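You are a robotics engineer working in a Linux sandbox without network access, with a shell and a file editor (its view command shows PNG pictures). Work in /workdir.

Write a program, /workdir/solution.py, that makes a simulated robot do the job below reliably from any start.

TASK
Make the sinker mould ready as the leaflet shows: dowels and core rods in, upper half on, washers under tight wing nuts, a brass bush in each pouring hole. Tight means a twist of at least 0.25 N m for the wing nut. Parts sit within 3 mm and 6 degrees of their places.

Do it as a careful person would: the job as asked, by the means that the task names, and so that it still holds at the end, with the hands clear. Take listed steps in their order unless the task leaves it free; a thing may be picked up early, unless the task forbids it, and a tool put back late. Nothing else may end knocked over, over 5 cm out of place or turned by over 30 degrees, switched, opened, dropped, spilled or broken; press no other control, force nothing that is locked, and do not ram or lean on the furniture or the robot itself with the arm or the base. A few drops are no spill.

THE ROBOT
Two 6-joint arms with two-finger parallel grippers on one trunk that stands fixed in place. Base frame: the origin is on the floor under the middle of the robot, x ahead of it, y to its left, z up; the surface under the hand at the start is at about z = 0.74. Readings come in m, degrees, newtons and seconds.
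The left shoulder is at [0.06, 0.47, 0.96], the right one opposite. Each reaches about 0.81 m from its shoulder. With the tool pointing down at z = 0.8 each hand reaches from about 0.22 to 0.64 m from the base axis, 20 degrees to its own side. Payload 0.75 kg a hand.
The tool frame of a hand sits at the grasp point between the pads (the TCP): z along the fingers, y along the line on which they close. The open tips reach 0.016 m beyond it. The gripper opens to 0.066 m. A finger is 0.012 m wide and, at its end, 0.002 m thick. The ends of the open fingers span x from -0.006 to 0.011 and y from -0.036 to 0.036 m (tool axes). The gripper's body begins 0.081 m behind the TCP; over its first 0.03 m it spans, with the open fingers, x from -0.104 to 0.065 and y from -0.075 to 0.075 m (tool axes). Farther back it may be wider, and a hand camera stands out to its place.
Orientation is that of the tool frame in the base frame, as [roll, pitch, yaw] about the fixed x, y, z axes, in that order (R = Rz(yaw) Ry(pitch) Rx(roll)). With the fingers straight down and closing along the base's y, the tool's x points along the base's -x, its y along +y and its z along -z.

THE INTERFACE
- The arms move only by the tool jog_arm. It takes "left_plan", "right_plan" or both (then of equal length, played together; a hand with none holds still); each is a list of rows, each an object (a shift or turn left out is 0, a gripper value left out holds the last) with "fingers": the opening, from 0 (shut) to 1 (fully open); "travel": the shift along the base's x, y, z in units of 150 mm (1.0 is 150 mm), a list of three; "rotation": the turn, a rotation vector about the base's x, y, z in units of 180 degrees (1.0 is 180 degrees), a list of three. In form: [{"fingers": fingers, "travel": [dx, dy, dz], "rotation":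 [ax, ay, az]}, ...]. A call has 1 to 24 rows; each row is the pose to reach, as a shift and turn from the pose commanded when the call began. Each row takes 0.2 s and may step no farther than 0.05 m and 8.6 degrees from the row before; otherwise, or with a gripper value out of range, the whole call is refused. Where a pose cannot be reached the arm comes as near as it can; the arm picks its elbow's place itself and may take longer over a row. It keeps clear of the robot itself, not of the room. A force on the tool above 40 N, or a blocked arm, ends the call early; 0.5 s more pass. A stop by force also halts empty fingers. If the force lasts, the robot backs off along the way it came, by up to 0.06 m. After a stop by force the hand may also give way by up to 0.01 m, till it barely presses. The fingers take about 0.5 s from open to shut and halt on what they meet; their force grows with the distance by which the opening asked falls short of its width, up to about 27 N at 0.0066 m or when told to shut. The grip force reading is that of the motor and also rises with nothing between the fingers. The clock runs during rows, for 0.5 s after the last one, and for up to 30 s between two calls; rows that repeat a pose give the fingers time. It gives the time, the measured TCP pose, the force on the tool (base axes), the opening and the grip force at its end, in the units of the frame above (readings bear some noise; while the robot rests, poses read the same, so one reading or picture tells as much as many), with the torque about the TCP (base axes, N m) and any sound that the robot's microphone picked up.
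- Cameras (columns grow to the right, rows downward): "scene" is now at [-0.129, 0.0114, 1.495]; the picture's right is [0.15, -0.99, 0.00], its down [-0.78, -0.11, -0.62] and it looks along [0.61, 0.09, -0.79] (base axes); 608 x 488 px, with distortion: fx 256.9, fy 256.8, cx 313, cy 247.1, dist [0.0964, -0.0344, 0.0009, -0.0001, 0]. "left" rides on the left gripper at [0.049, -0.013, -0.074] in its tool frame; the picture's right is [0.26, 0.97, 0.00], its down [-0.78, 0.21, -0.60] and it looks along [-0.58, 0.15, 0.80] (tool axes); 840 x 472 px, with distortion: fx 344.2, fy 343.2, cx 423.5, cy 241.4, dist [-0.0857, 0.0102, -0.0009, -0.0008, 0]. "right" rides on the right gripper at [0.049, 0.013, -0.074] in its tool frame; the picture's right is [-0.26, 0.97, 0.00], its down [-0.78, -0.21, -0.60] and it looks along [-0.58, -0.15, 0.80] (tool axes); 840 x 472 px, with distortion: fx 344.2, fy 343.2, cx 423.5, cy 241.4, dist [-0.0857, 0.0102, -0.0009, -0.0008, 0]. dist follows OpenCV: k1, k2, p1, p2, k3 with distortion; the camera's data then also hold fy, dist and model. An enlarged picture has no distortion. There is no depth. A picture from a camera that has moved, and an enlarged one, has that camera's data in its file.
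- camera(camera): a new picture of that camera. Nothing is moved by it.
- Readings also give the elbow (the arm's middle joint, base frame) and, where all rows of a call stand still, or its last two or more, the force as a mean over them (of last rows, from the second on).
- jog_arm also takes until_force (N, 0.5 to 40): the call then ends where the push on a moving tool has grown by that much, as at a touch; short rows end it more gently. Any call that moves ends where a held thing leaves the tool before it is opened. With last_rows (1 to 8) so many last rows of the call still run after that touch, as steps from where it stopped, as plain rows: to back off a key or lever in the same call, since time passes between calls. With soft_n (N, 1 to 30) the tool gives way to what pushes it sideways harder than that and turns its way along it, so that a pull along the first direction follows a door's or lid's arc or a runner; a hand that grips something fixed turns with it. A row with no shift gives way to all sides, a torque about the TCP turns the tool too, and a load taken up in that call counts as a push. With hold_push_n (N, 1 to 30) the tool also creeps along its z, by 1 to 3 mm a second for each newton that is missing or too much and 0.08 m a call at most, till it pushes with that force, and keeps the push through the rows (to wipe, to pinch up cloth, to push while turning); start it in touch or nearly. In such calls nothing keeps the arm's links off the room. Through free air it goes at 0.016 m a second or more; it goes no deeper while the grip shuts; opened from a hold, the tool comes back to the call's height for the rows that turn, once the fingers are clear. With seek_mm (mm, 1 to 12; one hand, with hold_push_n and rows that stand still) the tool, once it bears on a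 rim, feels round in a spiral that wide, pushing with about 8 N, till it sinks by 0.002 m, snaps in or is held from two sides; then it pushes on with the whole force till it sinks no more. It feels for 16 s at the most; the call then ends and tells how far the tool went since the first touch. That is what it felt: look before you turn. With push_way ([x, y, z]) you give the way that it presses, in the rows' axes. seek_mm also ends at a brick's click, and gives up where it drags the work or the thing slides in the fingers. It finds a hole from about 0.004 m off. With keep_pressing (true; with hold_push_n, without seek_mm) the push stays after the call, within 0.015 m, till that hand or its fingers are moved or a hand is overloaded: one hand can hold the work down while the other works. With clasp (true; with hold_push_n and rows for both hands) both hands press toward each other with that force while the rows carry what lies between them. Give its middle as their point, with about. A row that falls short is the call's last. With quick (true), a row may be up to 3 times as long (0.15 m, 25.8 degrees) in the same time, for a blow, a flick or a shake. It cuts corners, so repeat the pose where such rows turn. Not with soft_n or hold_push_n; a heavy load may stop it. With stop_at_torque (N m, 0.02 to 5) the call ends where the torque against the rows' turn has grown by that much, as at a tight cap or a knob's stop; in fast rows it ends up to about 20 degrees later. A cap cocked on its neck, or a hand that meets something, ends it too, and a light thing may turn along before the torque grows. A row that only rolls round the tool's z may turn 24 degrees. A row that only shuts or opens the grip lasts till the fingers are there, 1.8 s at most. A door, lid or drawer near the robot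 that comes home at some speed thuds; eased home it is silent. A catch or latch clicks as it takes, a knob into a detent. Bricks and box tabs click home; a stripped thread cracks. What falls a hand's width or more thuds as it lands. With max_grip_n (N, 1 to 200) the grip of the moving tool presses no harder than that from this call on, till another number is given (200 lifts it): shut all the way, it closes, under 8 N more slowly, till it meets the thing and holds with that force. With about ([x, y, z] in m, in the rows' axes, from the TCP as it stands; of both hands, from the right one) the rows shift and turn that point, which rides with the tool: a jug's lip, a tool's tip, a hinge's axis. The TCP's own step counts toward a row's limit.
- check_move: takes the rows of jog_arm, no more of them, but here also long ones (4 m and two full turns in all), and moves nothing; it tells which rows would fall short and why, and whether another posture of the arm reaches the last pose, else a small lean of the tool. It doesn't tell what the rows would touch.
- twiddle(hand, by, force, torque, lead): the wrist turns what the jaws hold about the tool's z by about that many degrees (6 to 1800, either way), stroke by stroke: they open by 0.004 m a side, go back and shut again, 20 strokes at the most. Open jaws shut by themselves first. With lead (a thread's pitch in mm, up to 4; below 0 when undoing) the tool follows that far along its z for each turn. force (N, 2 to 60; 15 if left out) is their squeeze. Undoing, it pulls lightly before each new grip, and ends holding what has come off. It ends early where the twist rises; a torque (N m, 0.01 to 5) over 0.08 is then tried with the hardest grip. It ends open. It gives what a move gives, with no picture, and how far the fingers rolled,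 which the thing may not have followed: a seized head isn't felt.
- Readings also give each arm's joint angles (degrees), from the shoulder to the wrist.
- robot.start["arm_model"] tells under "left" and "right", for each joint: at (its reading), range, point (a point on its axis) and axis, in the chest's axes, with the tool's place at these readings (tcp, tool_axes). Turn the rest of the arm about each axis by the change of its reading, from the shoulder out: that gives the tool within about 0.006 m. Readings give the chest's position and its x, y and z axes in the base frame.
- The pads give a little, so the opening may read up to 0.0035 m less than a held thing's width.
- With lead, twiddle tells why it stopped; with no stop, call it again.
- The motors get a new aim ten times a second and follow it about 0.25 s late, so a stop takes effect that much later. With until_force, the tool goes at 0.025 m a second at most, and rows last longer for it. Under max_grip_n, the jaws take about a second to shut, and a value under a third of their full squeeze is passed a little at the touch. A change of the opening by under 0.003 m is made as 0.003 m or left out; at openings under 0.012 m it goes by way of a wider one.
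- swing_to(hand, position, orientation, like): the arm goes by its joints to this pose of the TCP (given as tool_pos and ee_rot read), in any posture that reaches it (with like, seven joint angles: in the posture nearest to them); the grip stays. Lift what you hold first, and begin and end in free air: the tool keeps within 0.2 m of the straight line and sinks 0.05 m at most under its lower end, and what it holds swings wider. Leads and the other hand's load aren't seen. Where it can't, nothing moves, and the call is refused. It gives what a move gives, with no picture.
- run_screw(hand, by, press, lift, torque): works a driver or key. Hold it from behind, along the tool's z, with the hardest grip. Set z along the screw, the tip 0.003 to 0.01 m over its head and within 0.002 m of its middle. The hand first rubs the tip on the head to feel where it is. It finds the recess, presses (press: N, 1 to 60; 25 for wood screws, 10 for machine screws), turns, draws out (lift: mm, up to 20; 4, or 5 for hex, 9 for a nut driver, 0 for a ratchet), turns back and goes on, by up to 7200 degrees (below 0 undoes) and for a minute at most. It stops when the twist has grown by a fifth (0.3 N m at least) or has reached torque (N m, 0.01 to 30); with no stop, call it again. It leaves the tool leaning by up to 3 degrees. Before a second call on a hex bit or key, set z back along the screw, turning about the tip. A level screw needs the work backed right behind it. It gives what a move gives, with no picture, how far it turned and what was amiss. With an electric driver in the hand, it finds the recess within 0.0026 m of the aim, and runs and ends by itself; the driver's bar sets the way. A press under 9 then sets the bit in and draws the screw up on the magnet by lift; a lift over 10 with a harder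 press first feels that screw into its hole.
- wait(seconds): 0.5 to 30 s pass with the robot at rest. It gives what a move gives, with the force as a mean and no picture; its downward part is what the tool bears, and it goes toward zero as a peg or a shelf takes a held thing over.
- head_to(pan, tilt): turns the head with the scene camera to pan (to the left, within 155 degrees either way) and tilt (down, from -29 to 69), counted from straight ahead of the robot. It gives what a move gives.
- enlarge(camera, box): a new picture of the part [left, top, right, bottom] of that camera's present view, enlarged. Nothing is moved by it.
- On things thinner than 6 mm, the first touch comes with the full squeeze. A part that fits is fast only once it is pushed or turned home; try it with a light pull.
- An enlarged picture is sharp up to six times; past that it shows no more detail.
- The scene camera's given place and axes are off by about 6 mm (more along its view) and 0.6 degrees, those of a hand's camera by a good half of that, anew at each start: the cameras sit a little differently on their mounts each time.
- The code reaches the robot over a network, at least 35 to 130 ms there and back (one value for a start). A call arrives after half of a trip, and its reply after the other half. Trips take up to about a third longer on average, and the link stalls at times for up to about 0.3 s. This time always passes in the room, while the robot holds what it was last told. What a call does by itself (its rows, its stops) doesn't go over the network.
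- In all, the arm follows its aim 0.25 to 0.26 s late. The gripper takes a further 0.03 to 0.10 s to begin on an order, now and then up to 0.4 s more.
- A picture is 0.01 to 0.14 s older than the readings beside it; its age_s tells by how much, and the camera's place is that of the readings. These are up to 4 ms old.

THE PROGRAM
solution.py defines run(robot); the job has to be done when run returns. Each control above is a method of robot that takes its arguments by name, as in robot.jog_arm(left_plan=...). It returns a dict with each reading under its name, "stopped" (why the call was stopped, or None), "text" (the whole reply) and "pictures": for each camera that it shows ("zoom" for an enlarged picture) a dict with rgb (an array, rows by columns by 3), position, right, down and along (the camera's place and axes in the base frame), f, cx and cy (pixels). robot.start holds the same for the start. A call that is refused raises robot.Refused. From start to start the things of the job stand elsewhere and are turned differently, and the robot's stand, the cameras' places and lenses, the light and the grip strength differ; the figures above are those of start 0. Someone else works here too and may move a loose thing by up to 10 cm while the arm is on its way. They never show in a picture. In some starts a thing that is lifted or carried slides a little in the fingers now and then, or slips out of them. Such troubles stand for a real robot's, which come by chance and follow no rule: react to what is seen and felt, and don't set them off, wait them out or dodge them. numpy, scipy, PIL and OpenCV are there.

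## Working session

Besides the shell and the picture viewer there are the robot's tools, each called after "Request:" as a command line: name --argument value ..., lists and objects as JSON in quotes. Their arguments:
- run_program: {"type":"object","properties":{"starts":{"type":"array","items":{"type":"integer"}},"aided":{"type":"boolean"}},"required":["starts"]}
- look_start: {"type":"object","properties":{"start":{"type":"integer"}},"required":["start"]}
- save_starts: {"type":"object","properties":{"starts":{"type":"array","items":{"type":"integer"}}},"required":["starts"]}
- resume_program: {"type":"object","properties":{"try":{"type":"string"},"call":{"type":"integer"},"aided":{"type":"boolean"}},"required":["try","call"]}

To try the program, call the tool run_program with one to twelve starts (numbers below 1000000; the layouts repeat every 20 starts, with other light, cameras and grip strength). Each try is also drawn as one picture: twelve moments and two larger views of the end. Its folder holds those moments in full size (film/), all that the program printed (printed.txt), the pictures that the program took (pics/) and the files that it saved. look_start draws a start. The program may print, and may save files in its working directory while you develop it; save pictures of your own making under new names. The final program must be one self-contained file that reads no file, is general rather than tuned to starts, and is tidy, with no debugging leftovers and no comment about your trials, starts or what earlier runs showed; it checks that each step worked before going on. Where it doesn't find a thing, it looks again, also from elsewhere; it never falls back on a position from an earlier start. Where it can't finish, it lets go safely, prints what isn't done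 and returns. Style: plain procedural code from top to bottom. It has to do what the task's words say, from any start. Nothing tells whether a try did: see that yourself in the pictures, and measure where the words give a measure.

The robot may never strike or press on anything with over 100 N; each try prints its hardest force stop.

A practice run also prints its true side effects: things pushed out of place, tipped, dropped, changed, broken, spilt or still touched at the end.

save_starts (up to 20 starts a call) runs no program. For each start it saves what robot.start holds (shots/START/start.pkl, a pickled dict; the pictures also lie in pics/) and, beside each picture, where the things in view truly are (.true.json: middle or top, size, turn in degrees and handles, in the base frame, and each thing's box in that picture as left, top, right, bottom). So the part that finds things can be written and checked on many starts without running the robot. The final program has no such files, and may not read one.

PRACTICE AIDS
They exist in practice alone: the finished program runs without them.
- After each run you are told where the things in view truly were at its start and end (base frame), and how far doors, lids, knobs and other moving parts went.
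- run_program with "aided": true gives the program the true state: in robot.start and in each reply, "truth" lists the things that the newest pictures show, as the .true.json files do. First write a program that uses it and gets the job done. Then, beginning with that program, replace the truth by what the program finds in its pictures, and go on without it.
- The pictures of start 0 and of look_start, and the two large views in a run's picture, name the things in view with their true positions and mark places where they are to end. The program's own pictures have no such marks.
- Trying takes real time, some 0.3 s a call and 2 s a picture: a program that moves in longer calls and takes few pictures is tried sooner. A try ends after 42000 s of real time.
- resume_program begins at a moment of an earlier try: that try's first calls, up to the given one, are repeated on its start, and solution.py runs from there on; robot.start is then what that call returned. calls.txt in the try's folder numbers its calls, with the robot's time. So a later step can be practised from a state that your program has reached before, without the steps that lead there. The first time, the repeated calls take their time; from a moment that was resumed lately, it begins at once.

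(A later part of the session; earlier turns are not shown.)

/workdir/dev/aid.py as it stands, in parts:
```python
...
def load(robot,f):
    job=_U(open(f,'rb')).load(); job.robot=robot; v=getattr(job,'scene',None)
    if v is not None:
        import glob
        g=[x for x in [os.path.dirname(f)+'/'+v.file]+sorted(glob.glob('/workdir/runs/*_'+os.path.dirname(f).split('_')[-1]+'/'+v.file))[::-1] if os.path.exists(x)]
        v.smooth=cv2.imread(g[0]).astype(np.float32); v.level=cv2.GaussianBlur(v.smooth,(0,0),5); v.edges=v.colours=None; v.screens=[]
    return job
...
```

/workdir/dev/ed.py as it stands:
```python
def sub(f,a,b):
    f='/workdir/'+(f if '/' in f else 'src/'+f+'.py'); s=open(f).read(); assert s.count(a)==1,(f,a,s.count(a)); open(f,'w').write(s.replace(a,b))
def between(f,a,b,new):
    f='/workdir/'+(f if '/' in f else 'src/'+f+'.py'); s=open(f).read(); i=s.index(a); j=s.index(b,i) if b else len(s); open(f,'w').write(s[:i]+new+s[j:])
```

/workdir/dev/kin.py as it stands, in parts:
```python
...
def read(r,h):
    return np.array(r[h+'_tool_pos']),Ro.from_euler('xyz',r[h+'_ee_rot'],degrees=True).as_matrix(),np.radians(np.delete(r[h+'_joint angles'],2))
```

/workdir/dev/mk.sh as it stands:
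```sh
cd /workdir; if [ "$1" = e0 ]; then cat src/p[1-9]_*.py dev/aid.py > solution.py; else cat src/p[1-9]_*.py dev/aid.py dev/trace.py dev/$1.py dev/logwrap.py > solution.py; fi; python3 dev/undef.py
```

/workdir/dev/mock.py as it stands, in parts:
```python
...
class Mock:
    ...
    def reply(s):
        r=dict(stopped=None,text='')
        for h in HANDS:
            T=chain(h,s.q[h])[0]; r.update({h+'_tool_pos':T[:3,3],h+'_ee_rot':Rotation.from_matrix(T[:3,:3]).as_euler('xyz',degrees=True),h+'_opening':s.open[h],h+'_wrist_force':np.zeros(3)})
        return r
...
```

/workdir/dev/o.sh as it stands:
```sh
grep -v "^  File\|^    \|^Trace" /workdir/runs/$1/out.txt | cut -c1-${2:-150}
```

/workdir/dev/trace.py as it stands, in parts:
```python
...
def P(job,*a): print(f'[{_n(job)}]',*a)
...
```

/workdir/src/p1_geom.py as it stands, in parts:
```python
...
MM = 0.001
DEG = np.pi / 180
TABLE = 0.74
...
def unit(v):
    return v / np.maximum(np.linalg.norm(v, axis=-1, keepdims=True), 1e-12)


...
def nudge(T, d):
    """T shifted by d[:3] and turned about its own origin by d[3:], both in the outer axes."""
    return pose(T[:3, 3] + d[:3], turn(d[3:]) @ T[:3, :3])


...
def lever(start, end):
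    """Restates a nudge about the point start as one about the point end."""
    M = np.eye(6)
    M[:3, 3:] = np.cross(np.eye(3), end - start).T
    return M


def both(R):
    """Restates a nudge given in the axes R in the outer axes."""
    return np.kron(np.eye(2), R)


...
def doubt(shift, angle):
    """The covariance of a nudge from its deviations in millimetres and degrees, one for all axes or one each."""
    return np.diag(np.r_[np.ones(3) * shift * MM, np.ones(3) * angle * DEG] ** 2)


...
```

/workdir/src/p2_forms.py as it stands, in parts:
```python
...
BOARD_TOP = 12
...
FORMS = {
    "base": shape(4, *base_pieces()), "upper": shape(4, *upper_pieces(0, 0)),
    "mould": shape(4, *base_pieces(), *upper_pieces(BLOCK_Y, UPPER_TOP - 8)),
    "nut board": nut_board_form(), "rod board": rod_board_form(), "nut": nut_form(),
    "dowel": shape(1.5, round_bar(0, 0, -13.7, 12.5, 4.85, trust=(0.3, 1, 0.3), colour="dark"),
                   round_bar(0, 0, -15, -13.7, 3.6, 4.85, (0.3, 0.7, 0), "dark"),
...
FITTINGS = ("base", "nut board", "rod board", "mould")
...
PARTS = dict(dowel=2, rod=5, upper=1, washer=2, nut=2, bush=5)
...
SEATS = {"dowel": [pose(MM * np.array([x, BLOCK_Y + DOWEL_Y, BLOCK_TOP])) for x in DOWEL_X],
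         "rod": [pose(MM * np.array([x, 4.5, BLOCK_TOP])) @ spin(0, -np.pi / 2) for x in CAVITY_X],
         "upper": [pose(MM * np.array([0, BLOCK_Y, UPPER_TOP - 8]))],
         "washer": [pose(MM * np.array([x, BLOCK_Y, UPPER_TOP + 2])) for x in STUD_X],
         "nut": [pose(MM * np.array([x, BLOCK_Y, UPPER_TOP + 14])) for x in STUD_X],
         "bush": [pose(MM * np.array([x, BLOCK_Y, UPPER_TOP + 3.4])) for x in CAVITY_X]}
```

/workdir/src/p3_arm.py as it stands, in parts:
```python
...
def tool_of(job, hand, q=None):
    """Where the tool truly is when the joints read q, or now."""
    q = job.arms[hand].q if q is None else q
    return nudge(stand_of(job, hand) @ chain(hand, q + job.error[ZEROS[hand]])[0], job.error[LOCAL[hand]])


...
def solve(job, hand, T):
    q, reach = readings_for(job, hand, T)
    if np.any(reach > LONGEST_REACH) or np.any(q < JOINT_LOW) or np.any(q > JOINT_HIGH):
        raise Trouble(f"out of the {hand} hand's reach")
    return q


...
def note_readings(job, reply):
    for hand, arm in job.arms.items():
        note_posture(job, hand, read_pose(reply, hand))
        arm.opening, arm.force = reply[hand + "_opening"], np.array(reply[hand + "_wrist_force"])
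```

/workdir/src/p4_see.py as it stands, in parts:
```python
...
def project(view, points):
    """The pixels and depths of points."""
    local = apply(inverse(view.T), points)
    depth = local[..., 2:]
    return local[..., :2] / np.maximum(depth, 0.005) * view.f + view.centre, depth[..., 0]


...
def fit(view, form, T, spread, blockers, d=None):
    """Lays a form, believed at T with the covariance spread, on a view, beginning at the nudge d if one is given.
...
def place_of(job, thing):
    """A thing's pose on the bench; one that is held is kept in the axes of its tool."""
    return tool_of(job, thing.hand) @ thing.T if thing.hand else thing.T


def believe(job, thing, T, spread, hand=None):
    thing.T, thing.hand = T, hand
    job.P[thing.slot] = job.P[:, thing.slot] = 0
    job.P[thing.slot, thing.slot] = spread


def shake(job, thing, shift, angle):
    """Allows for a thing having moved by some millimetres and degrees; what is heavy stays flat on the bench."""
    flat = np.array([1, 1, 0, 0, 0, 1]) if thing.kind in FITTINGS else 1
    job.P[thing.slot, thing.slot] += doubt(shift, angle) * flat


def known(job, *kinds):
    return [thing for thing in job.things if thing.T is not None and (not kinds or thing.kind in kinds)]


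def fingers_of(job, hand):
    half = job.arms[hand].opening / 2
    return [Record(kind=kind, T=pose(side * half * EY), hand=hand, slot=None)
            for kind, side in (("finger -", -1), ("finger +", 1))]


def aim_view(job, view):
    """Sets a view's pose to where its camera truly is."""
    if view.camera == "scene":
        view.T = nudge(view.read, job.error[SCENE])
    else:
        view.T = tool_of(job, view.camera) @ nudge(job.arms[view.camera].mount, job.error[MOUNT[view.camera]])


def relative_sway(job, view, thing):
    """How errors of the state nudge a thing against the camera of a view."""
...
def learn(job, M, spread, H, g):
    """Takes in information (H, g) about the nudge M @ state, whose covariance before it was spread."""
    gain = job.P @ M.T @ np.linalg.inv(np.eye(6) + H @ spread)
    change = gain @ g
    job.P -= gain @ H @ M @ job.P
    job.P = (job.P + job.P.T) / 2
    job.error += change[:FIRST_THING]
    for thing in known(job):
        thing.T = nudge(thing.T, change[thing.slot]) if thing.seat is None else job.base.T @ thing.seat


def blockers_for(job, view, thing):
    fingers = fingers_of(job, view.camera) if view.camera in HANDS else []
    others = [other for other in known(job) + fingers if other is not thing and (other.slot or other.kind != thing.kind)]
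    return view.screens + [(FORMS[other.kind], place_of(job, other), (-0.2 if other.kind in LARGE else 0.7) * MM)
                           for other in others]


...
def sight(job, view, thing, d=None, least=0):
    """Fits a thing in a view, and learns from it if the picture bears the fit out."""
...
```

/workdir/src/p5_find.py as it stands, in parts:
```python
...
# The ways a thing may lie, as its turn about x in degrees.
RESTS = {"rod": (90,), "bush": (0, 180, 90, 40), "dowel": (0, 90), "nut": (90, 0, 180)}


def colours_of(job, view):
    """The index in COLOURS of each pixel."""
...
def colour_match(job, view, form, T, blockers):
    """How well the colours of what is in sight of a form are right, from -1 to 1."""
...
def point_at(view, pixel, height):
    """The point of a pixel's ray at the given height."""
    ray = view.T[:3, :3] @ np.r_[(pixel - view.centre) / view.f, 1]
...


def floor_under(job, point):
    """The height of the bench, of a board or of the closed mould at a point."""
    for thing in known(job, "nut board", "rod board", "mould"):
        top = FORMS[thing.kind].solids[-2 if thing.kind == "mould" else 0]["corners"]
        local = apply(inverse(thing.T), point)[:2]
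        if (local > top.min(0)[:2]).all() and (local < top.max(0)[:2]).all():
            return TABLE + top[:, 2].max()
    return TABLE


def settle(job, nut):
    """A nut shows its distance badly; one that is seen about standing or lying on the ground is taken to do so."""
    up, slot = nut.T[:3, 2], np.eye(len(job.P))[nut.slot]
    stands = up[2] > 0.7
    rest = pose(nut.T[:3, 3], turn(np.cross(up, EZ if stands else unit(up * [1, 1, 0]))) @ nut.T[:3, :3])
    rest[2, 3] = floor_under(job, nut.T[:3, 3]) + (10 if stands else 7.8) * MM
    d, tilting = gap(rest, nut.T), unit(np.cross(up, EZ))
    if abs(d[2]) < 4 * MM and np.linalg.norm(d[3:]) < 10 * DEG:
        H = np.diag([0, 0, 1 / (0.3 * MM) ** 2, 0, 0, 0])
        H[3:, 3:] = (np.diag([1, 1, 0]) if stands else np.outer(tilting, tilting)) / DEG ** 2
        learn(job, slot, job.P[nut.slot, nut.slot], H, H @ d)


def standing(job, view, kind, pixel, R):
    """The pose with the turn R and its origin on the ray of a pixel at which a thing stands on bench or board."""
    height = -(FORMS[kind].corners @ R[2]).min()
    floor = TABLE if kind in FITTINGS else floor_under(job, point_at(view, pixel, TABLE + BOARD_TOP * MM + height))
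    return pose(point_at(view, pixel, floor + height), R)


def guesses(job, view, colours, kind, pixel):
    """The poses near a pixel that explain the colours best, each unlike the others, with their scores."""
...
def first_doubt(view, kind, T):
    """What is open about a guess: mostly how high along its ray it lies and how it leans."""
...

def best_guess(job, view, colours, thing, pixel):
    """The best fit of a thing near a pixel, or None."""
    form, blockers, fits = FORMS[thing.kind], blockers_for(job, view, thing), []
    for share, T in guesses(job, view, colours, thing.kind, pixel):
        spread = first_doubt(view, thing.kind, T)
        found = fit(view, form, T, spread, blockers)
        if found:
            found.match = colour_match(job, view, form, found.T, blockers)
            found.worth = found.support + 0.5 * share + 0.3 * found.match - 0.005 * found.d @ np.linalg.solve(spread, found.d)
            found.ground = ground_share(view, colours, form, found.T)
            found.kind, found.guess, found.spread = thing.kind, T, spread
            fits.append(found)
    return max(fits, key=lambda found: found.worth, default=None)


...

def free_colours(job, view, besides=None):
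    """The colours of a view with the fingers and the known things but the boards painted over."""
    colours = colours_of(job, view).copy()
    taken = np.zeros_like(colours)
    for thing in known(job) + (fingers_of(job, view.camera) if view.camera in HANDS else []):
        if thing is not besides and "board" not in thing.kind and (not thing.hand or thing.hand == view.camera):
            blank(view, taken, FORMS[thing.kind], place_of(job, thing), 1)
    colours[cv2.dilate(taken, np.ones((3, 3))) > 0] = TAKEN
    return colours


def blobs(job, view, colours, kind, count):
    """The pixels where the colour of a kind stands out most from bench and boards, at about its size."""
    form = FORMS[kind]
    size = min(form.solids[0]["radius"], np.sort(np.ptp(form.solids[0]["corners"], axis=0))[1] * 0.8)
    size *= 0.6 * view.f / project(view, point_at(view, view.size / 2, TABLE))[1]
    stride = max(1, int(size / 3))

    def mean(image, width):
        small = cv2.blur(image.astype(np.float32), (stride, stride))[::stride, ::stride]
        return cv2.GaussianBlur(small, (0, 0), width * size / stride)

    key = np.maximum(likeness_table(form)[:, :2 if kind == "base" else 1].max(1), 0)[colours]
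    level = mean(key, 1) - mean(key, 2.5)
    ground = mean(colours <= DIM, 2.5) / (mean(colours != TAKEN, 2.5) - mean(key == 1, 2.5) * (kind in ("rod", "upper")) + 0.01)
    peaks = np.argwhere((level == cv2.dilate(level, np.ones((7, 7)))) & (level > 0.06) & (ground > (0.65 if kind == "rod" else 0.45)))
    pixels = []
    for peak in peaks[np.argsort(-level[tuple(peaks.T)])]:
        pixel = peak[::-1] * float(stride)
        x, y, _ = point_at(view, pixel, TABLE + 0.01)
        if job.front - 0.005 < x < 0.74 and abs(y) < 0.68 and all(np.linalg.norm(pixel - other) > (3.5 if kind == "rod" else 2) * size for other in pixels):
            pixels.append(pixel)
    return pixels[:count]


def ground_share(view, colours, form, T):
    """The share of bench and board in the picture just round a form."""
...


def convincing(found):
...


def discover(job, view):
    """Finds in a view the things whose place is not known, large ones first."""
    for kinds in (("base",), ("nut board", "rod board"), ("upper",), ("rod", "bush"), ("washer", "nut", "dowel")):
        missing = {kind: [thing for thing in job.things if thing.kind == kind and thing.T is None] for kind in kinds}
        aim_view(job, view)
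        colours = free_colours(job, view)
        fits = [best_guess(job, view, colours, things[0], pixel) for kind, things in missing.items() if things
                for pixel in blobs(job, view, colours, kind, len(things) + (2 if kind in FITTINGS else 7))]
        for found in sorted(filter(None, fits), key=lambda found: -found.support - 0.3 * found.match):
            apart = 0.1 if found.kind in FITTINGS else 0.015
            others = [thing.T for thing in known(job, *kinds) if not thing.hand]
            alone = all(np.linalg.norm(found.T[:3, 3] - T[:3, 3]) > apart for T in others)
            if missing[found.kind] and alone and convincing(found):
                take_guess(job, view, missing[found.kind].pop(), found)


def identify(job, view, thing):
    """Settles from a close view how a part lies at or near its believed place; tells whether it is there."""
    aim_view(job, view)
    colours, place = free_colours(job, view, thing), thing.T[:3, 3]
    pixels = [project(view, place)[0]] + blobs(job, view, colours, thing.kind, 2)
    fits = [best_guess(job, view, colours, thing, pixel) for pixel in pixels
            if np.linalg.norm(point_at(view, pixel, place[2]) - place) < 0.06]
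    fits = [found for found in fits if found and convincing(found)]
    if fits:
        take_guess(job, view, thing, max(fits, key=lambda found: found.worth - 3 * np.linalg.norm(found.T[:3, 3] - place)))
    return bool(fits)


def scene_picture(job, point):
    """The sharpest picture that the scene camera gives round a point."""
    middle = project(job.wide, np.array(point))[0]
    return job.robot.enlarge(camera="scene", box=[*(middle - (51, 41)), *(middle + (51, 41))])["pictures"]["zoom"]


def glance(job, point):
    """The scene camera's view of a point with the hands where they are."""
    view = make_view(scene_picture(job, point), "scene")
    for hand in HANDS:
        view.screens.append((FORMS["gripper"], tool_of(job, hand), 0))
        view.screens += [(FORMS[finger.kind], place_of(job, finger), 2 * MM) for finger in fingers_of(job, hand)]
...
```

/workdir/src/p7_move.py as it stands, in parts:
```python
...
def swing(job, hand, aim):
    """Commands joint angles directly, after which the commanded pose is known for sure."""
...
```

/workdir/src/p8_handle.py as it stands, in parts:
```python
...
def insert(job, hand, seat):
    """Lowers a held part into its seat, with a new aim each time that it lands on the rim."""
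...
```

```bash
cd /workdir; cat > dev/e11.py <<'E'
def tn(job,hand):
    r=[e[2] for e in job.robot._log if 'left_tool_pos' in e[2]][-1]; arm=job.arms[hand]; T=tool_of(job,hand)
    seat=min(SEATS['nut'],key=lambda s:np.linalg.norm((job.base.T@s-T)[:3,3])); g=(job.base.T@seat)[:3,3]
    t=sorted([t for t in r.get('truth',[]) if t['name']=='wing nut'],key=lambda t:np.linalg.norm(t['centre']-g))[:1]
    b=[t['yaw'] for t in r.get('truth',[]) if 'base' in t['name']]
    P(job,'  q6 %.1f lag %.2f'%(arm.q[5]/DEG,(arm.aim[5]-arm.q[5])/DEG),'Mt %.2f'%(np.array(r[hand+'_moment'])@T[:3,2]),'o',r[hand+'_opening'],r[hand+'_finger_force'],[(x['centre'][2],x['yaw']) for x in t],b,r['stopped'] or '',r.get('sound',''))
def run(robot):
    job=load(robot,'/workdir/runs/031_start55/c107.pkl'); hand='left'; arm=job.arms[hand]
    for lag in (1,1,1.5,1.5,1.5,2,2,2,2,2,2,2.5,2.5,2.5,2.5,2.5,2.5,3,3,3,3,3,3,4,4,4,4,4,4,5,5,5,5,5,6,6,6,6):
        swing(job,hand,np.r_[arm.aim[:5],arm.q[5]+lag*DEG]); tn(job,hand)
E
bash dev/mk.sh e11
```

```text
(no output)
```

Request:
resume_program --try "031_start55" --call 564 --aided true

```text
start 55: the program ran to its end; ended at 900 s after 38 calls; force stops 0; side effects: mould nut is still touched; picture: runs/032_start55/film.png
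truly, at the start (base frame, m): sinker mould base middle [0.398, 0.07, 0.77], turned 95.0 degrees; core rod middle [0.366, 0.441, 0.758], turned -163.0 degrees; brass sprue bush middle [0.462, 0.439, 0.763], turned 139.0 degrees; core rod middle [0.477, 0.533, 0.751], turned -5.0 degrees; brass sprue bush middle [0.573, 0.482, 0.751], turned 88.0 degrees; core rod middle [0.389, 0.37, 0.758], turned -91.0 degrees; brass sprue bush middle [0.499, 0.369, 0.765], turned -91.0 degrees; core rod middle [0.388, 0.324, 0.758], turned -91.0 degrees; brass sprue bush middle [0.412, 0.416, 0.763], turned -3.0 degrees; core rod middle [0.388, 0.278, 0.758], turned -91.0 degrees; brass sprue bush middle [0.411, 0.453, 0.763], turned -179.0 degrees; upper mould half middle [0.501, -0.226, 0.76], turned -87.0 degrees; steel dowel middle [0.347, -0.311, 0.767], turned -63.0 degrees; thick washer middle [0.367, -0.142, 0.761], turned -87.0 degrees; steel dowel middle [0.444, -0.19, 0.767], turned 66.0 degrees; thick washer middle [0.37, -0.202, 0.761], turned -87.0 degrees
truly, at the end (base frame, m): sinker mould base middle [0.362, 0.048, 0.77], turned 110.0 degrees; core rod middle [0.383, -0.017, 0.772], turned 110.0 degrees; brass sprue bush middle [0.462, 0.439, 0.763], turned 139.0 degrees; core rod middle [0.335, 0.11, 0.772], turned 110.0 degrees; brass sprue bush middle [0.573, 0.482, 0.751], turned 88.0 degrees; core rod middle [0.347, 0.078, 0.772], turned 110.0 degrees; core rod middle [0.371, 0.015, 0.772], turned 110.0 degrees; brass sprue bush middle [0.412, 0.416, 0.763], turned -3.0 degrees; core rod middle [0.359, 0.047, 0.772], turned 110.0 degrees; brass sprue bush middle [0.411, 0.453, 0.763], turned -179.0 degrees; upper mould half middle [0.346, 0.041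, 0.78], turned 110.0 degrees; steel dowel middle [0.363, -0.047, 0.772], turned 47.0 degrees; thick washer middle [0.382, -0.058, 0.791], turned -88.0 degrees; steel dowel middle [0.3, 0.12, 0.772], turned 167.0 degrees; thick washer middle [0.309, 0.141, 0.79], turned 142.0 degrees; wing nut middle [0.373, -0.266, 0.76], turned -147.0 degrees
```

```bash
cd /workdir; bash dev/o.sh 032_start55 200 | grep -v "see base\|see mould"
```

```text
[1]   q6 61.6 lag 0.87 Mt -0.32 o 0.0227 5.3 [] [110.0]  
[2]   q6 61.6 lag 1.02 Mt -0.36 o 0.0227 5.3 [] [110.0]  
[3]   q6 61.7 lag 1.40 Mt -0.34 o 0.0227 4.1 [] [110.0]  
[4]   q6 61.7 lag 1.51 Mt -0.32 o 0.0227 4.8 [] [110.0]  
[5]   q6 61.8 lag 1.39 Mt -0.36 o 0.0227 4.6 [] [110.0]  
[6]   q6 62.6 lag 1.22 Mt -0.32 o 0.0228 4.5 [] [110.0]  
[7]   q6 62.7 lag 1.91 Mt -0.53 o 0.023 5.5 [] [110.0]  
[8]   q6 62.8 lag 1.92 Mt -0.47 o 0.023 5.8 [] [110.0]  
[9]   q6 62.8 lag 1.96 Mt -0.46 o 0.023 5.5 [] [110.0]  
[10]   q6 62.9 lag 1.89 Mt -0.43 o 0.023 5.9 [] [110.0]  
[11]   q6 63.5 lag 1.44 Mt -0.37 o 0.023 5.4 [] [110.0]  
[12]   q6 63.9 lag 2.03 Mt -0.49 o 0.0232 6.0 [] [110.0]  
[13]   q6 64.8 lag 1.59 Mt -0.45 o 0.0234 7.1 [] [110.0]  
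[14]   q6 64.9 lag 2.39 Mt -0.56 o 0.0234 7.6 [] [110.0]  
[15]   q6 65.8 lag 1.64 Mt -0.45 o 0.0234 7.6 [] [110.0]  
[16]   q6 66.0 lag 2.36 Mt -0.63 o 0.0235 7.8 [] [110.0]  
[17]   q6 66.3 lag 2.18 Mt -0.57 o 0.0235 7.4 [] [110.0]  
[18]   q6 67.5 lag 1.77 Mt -0.45 o 0.0237 7.4 [] [110.0]  
[19]   q6 68.2 lag 2.33 Mt -0.66 o 0.0237 7.6 [] [110.0]  
[20]   q6 68.3 lag 2.90 Mt -0.65 o 0.0237 8.1 [] [110.0]  
[21]   q6 69.4 lag 1.87 Mt -0.57 o 0.0237 8.0 [] [110.0]  
[22]   q6 69.5 lag 2.87 Mt -0.64 o 0.0237 8.0 [] [110.0]  
[23]   q6 70.2 lag 2.36 Mt -0.60 o 0.0238 8.6 [] [110.0]  
[24]   q6 71.6 lag 2.62 Mt -0.59 o 0.0238 7.9 [] [110.0]  
[25]   q6 73.1 lag 2.43 Mt -0.61 o 0.0239 8.9 [] [110.0]  
[26]   q6 74.4 lag 2.69 Mt -0.60 o 0.0239 8.5 [] [110.0]  
[27]   q6 75.3 lag 3.13 Mt -0.79 o 0.0239 9.2 [] [110.0]  
[28]   q6 76.4 lag 2.93 Mt -0.63 o 0.0241 9.9 [] [110.0]  
[29]   q6 77.1 lag 3.25 Mt -0.84 o 0.0241 9.4 [] [110.0]  
[30]   q6 79.1 lag 3.01 Mt -0.71 o 0.0242 9.4 [] [110.0]  
[31]   q6 80.9 lag 3.22 Mt -0.85 o 0.0245 13.6 [] [110.0]  
[32]   q6 82.8 lag 3.05 Mt -0.74 o 0.0245 13.4 [] [110.0]  
[33]   q6 84.4 lag 3.47 Mt -0.98 o 0.0245 13.2 [] [110.0]  
[34]   q6 85.6 lag 3.76 Mt -1.05 o 0.0246 13.3 [] [110.0]  
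[35]   q6 88.3 lag 3.28 Mt -0.94 o 0.0246 13.9 [] [110.0]  
[36]   q6 89.9 lag 4.40 Mt -1.13 o 0.0248 14.2 [] [110.0]  
[37]   q6 92.0 lag 3.96 Mt -0.97 o 0.0249 14.7 [] [110.0]  
[38]   q6 93.5 lag 4.44 Mt -1.11 o 0.0251 14.6 [] [110.0]  
```

```bash
cd /workdir; cp -r src src_bak32
cat dev/ed.py; python3 - <<'E'
import sys; sys.path.insert(0,'dev')
from ed import *
# ---- arm
sub('src/p3_arm.py','''        arm.opening, arm.force = reply[hand + "_opening"], np.array(reply[hand + "_wrist_force"])''',
'''        arm.opening, arm.force = reply[hand + "_opening"], np.array(reply[hand + "_wrist_force"])
        arm.torque = -arm.read[:3, 2] @ reply[hand + "_moment"]''')
# ---- filter
between('src/p4_see.py','def believe(','def shake(','''def believe(job, thing, T, spread, hand=None, sway=None):
    """Enters a thing at T, in doubt by spread and by the errors sway @ state of what it was placed by."""
    thing.T, thing.hand, thing.seat = T, hand, None
    job.P[thing.slot] = job.P[:, thing.slot] = 0
    job.P[thing.slot, thing.slot] = spread
    if sway is not None:
        job.P[thing.slot] += sway @ job.P
        job.P[:, thing.slot] += job.P @ sway.T


def believe_on_base(job, thing, local, spread):
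    """Enters a part at a pose and with a doubt that are given in the axes of the base."""
    T, axes, sway = job.base.T @ local, both(job.base.T[:3, :3]), np.zeros((6, len(job.P)))
    sway[:, job.base.slot] = lever(job.base.T[:3, 3], T[:3, 3])
    believe(job, thing, T, axes @ spread @ axes.T, sway=sway)


def lose(job, thing):
    thing.last_seen = place_of(job, thing)[:3, 3]
    thing.T, thing.hand, thing.sure = None, None, False
    carry_along(job)


def carry_along(job):
    """Keeps what is seated with the base; a seated upper half is a piece of the mould's own model."""
    for thing in job.things:
        if thing.seat is not None:
            thing.T = None if job.base.T is None or thing.kind == "upper" else job.base.T @ thing.seat


''')
sub('src/p4_see.py','''        thing.T = nudge(thing.T, change[thing.slot]) if thing.seat is None else job.base.T @ thing.seat
''','''        thing.T = nudge(thing.T, change[thing.slot])
    carry_along(job)
''')
sub('src/p4_see.py','''def fingers_of(job, hand):''','''def loose(job, *kinds):
    """The parts that lie somewhere but in a seat or in a hand."""
    return [thing for thing in known(job, *kinds or PARTS) if thing.seat is None and not thing.hand]


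def missing(job, *kinds):
    return [thing for thing in job.things if thing.T is None and thing.seat is None and (not kinds or thing.kind in kinds)]


def fingers_of(job, hand):''')
# ---- find
between('src/p5_find.py','def floor_under(','def settle(','''def floor_under(job, point_over):
    """The height of the bench, a board or a step of the mould under a point, which may depend on that height."""
    floor = TABLE
    for thing in known(job, *FITTINGS):
        for index in FLOORS[thing.kind]:
            corners = FORMS[thing.kind].solids[index]["corners"]
            low, high = corners.min(0), corners.max(0)
            local = (point_over(TABLE + high[2]) - thing.T[:3, 3]) @ thing.T[:3, :2]
            if (local > low[:2]).all() and (local < high[:2]).all():
                floor = max(floor, TABLE + high[2])
    return floor


''')
sub('src/p5_find.py','floor_under(job, nut.T[:3, 3])','floor_under(job, lambda _: nut.T[:3, 3])')
sub('src/p5_find.py','''    """The pose with the turn R and its origin on the ray of a pixel at which a thing stands on bench or board."""''','''    """The pose with the turn R and its origin on the ray of a pixel at which a thing stands on what is under it."""''')
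sub('src/p5_find.py','floor_under(job, point_at(view, pixel, TABLE + BOARD_TOP * MM + height))','floor_under(job, lambda level: point_at(view, pixel, level + height))')
sub('src/p5_find.py','''"nut": (90, 0, 180)}
''','''"nut": (90, 0, 180)}
# The solids of a fitting on which a part may lie.
FLOORS = {"nut board": (0,), "rod board": (0,), "base": (0, 1, 2), "mould": (0, 1, -2)}
''')
between('src/p5_find.py','def best_guess(','def free_colours(','''def fitted_guesses(job, view, colours, thing, pixel):
    """The fits of a thing near a pixel."""
    form, blockers, fits = FORMS[thing.kind], blockers_for(job, view, thing), []
    for share, T in guesses(job, view, colours, thing.kind, pixel):
        spread = first_doubt(view, thing.kind, T)
        found = fit(view, form, T, spread, blockers)
        if found:
            found.match = colour_match(job, view, form, found.T, blockers)
            found.worth = found.support + 0.5 * share + 0.3 * found.match - 0.005 * found.d @ np.linalg.solve(spread, found.d)
            found.ground = ground_share(view, colours, form, found.T)
            found.kind, found.guess, found.spread = thing.kind, T, spread
            fits.append(found)
    return sorted(fits, key=lambda found: -found.worth)


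def take_guess(job, view, thing, found):
    """Enters a fresh find in the filter, tied to the camera that saw it."""
    thing.T = found.guess
    sway = -relative_sway(job, view, thing)
    sway[:, thing.slot] = sway[[2, 3, 4] if thing.kind in FITTINGS else [2]] = 0
    believe(job, thing, found.guess, found.spread, sway=sway)
    sight(job, view, thing, found.d)
    carry_along(job)


''')
sub('src/p5_find.py','''2 if kind == "base" else 1''','''2 if kind == job.base.kind else 1''')
between('src/p5_find.py','def discover(','def scene_picture(','''def discover(job, view):
    """Finds in a view the things whose place is not known, large ones first."""
    for kinds in ((job.base.kind,), ("nut board", "rod board"), ("upper",), ("rod", "bush"), ("washer", "nut", "dowel")):
        wanted = {kind: missing(job, kind) for kind in kinds if missing(job, kind)}
        if not wanted:
            continue
        aim_view(job, view)
        colours = free_colours(job, view)
        fits = [found for kind, things in wanted.items()
                for pixel in blobs(job, view, colours, kind, len(things) + (2 if kind in FITTINGS else 7))
                for found in fitted_guesses(job, view, colours, things[0], pixel)[:1]]
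        for found in sorted(fits, key=lambda found: -found.support - 0.3 * found.match):
            taken = [thing.T[:3, 3] for thing in known(job, *kinds) if not thing.hand]
            taken += [point for kind, point in job.mistakes if kind == found.kind]
            alone = all(np.linalg.norm(found.T[:3, 3] - point) > (0.1 if found.kind in FITTINGS else 0.015) for point in taken)
            if wanted[found.kind] and alone and convincing(found):
                take_guess(job, view, wanted[found.kind].pop(), found)


def second_opinion(job, view, thing, found):
    """How well the scene camera's last view bears out a fit from another view."""
    ray, spread = unit(found.T[:3, 3] - view.T[:3, 3]), doubt(1, 3)
    spread[:3, :3] += np.outer(ray, ray) * (3 * MM) ** 2
    aim_view(job, job.scene)
    blockers = blockers_for(job, job.scene, thing)
    other = fit(job.scene, FORMS[thing.kind], found.T, spread, blockers)
    return other.support + 0.5 * colour_match(job, job.scene, FORMS[thing.kind], other.T, blockers) if other else 0.6


def identify(job, view, thing):
    """Settles from a close view how a part lies at or near its believed place; tells whether it is there."""
    aim_view(job, view)
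    colours, place = free_colours(job, view, thing), thing.T[:3, 3]
    pixels = [project(view, place)[0]] + blobs(job, view, colours, thing.kind, 2)
    fits = [found for pixel in pixels if np.linalg.norm(point_at(view, pixel, place[2]) - place) < 0.06
            for found in fitted_guesses(job, view, colours, thing, pixel) if convincing(found)]
    for found in fits:
        found.worth -= 3 * np.linalg.norm(found.T[:3, 3] - place)
        found.worth += 0.6 * second_opinion(job, view, thing, found) if thing.surveyed else 0
    if fits:
        take_guess(job, view, thing, max(fits, key=lambda found: found.worth))
    if fits and thing.surveyed:
        sight(job, job.scene, thing)
    return bool(fits)


''')
E
grep -n "ground_share\|def convincing" -A4 src/p5_find.py | sed -n 1,30p
```

```text
def sub(f,a,b):
    f='/workdir/'+(f if '/' in f else 'src/'+f+'.py'); s=open(f).read(); assert s.count(a)==1,(f,a,s.count(a)); open(f,'w').write(s.replace(a,b))
def between(f,a,b,new):
    f='/workdir/'+(f if '/' in f else 'src/'+f+'.py'); s=open(f).read(); i=s.index(a); j=s.index(b,i) if b else len(s); open(f,'w').write(s[:i]+new+s[j:])
196:            found.ground = ground_share(view, colours, form, found.T)
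197-            found.kind, found.guess, found.spread = thing.kind, T, spread
198-            fits.append(found)
199-    return sorted(fits, key=lambda found: -found.worth)
200-
--
247:def ground_share(view, colours, form, T):
248-    """The share of bench and board in the picture just round a form."""
249-    masks, corner = silhouette(view, form, T, 2)
250-    patch = cut(colours[::2, ::2], corner, masks.shape[1::-1], TAKEN)[masks[..., -1] > 0]
251-    return (patch <= DIM).sum() / ((patch != TAKEN).sum() + 1)
--
254:def convincing(found):
255-    return found.support > 0.45 and found.match > 0.25 and found.ground > 0.5
256-
257-
258-def discover(job, view):
```

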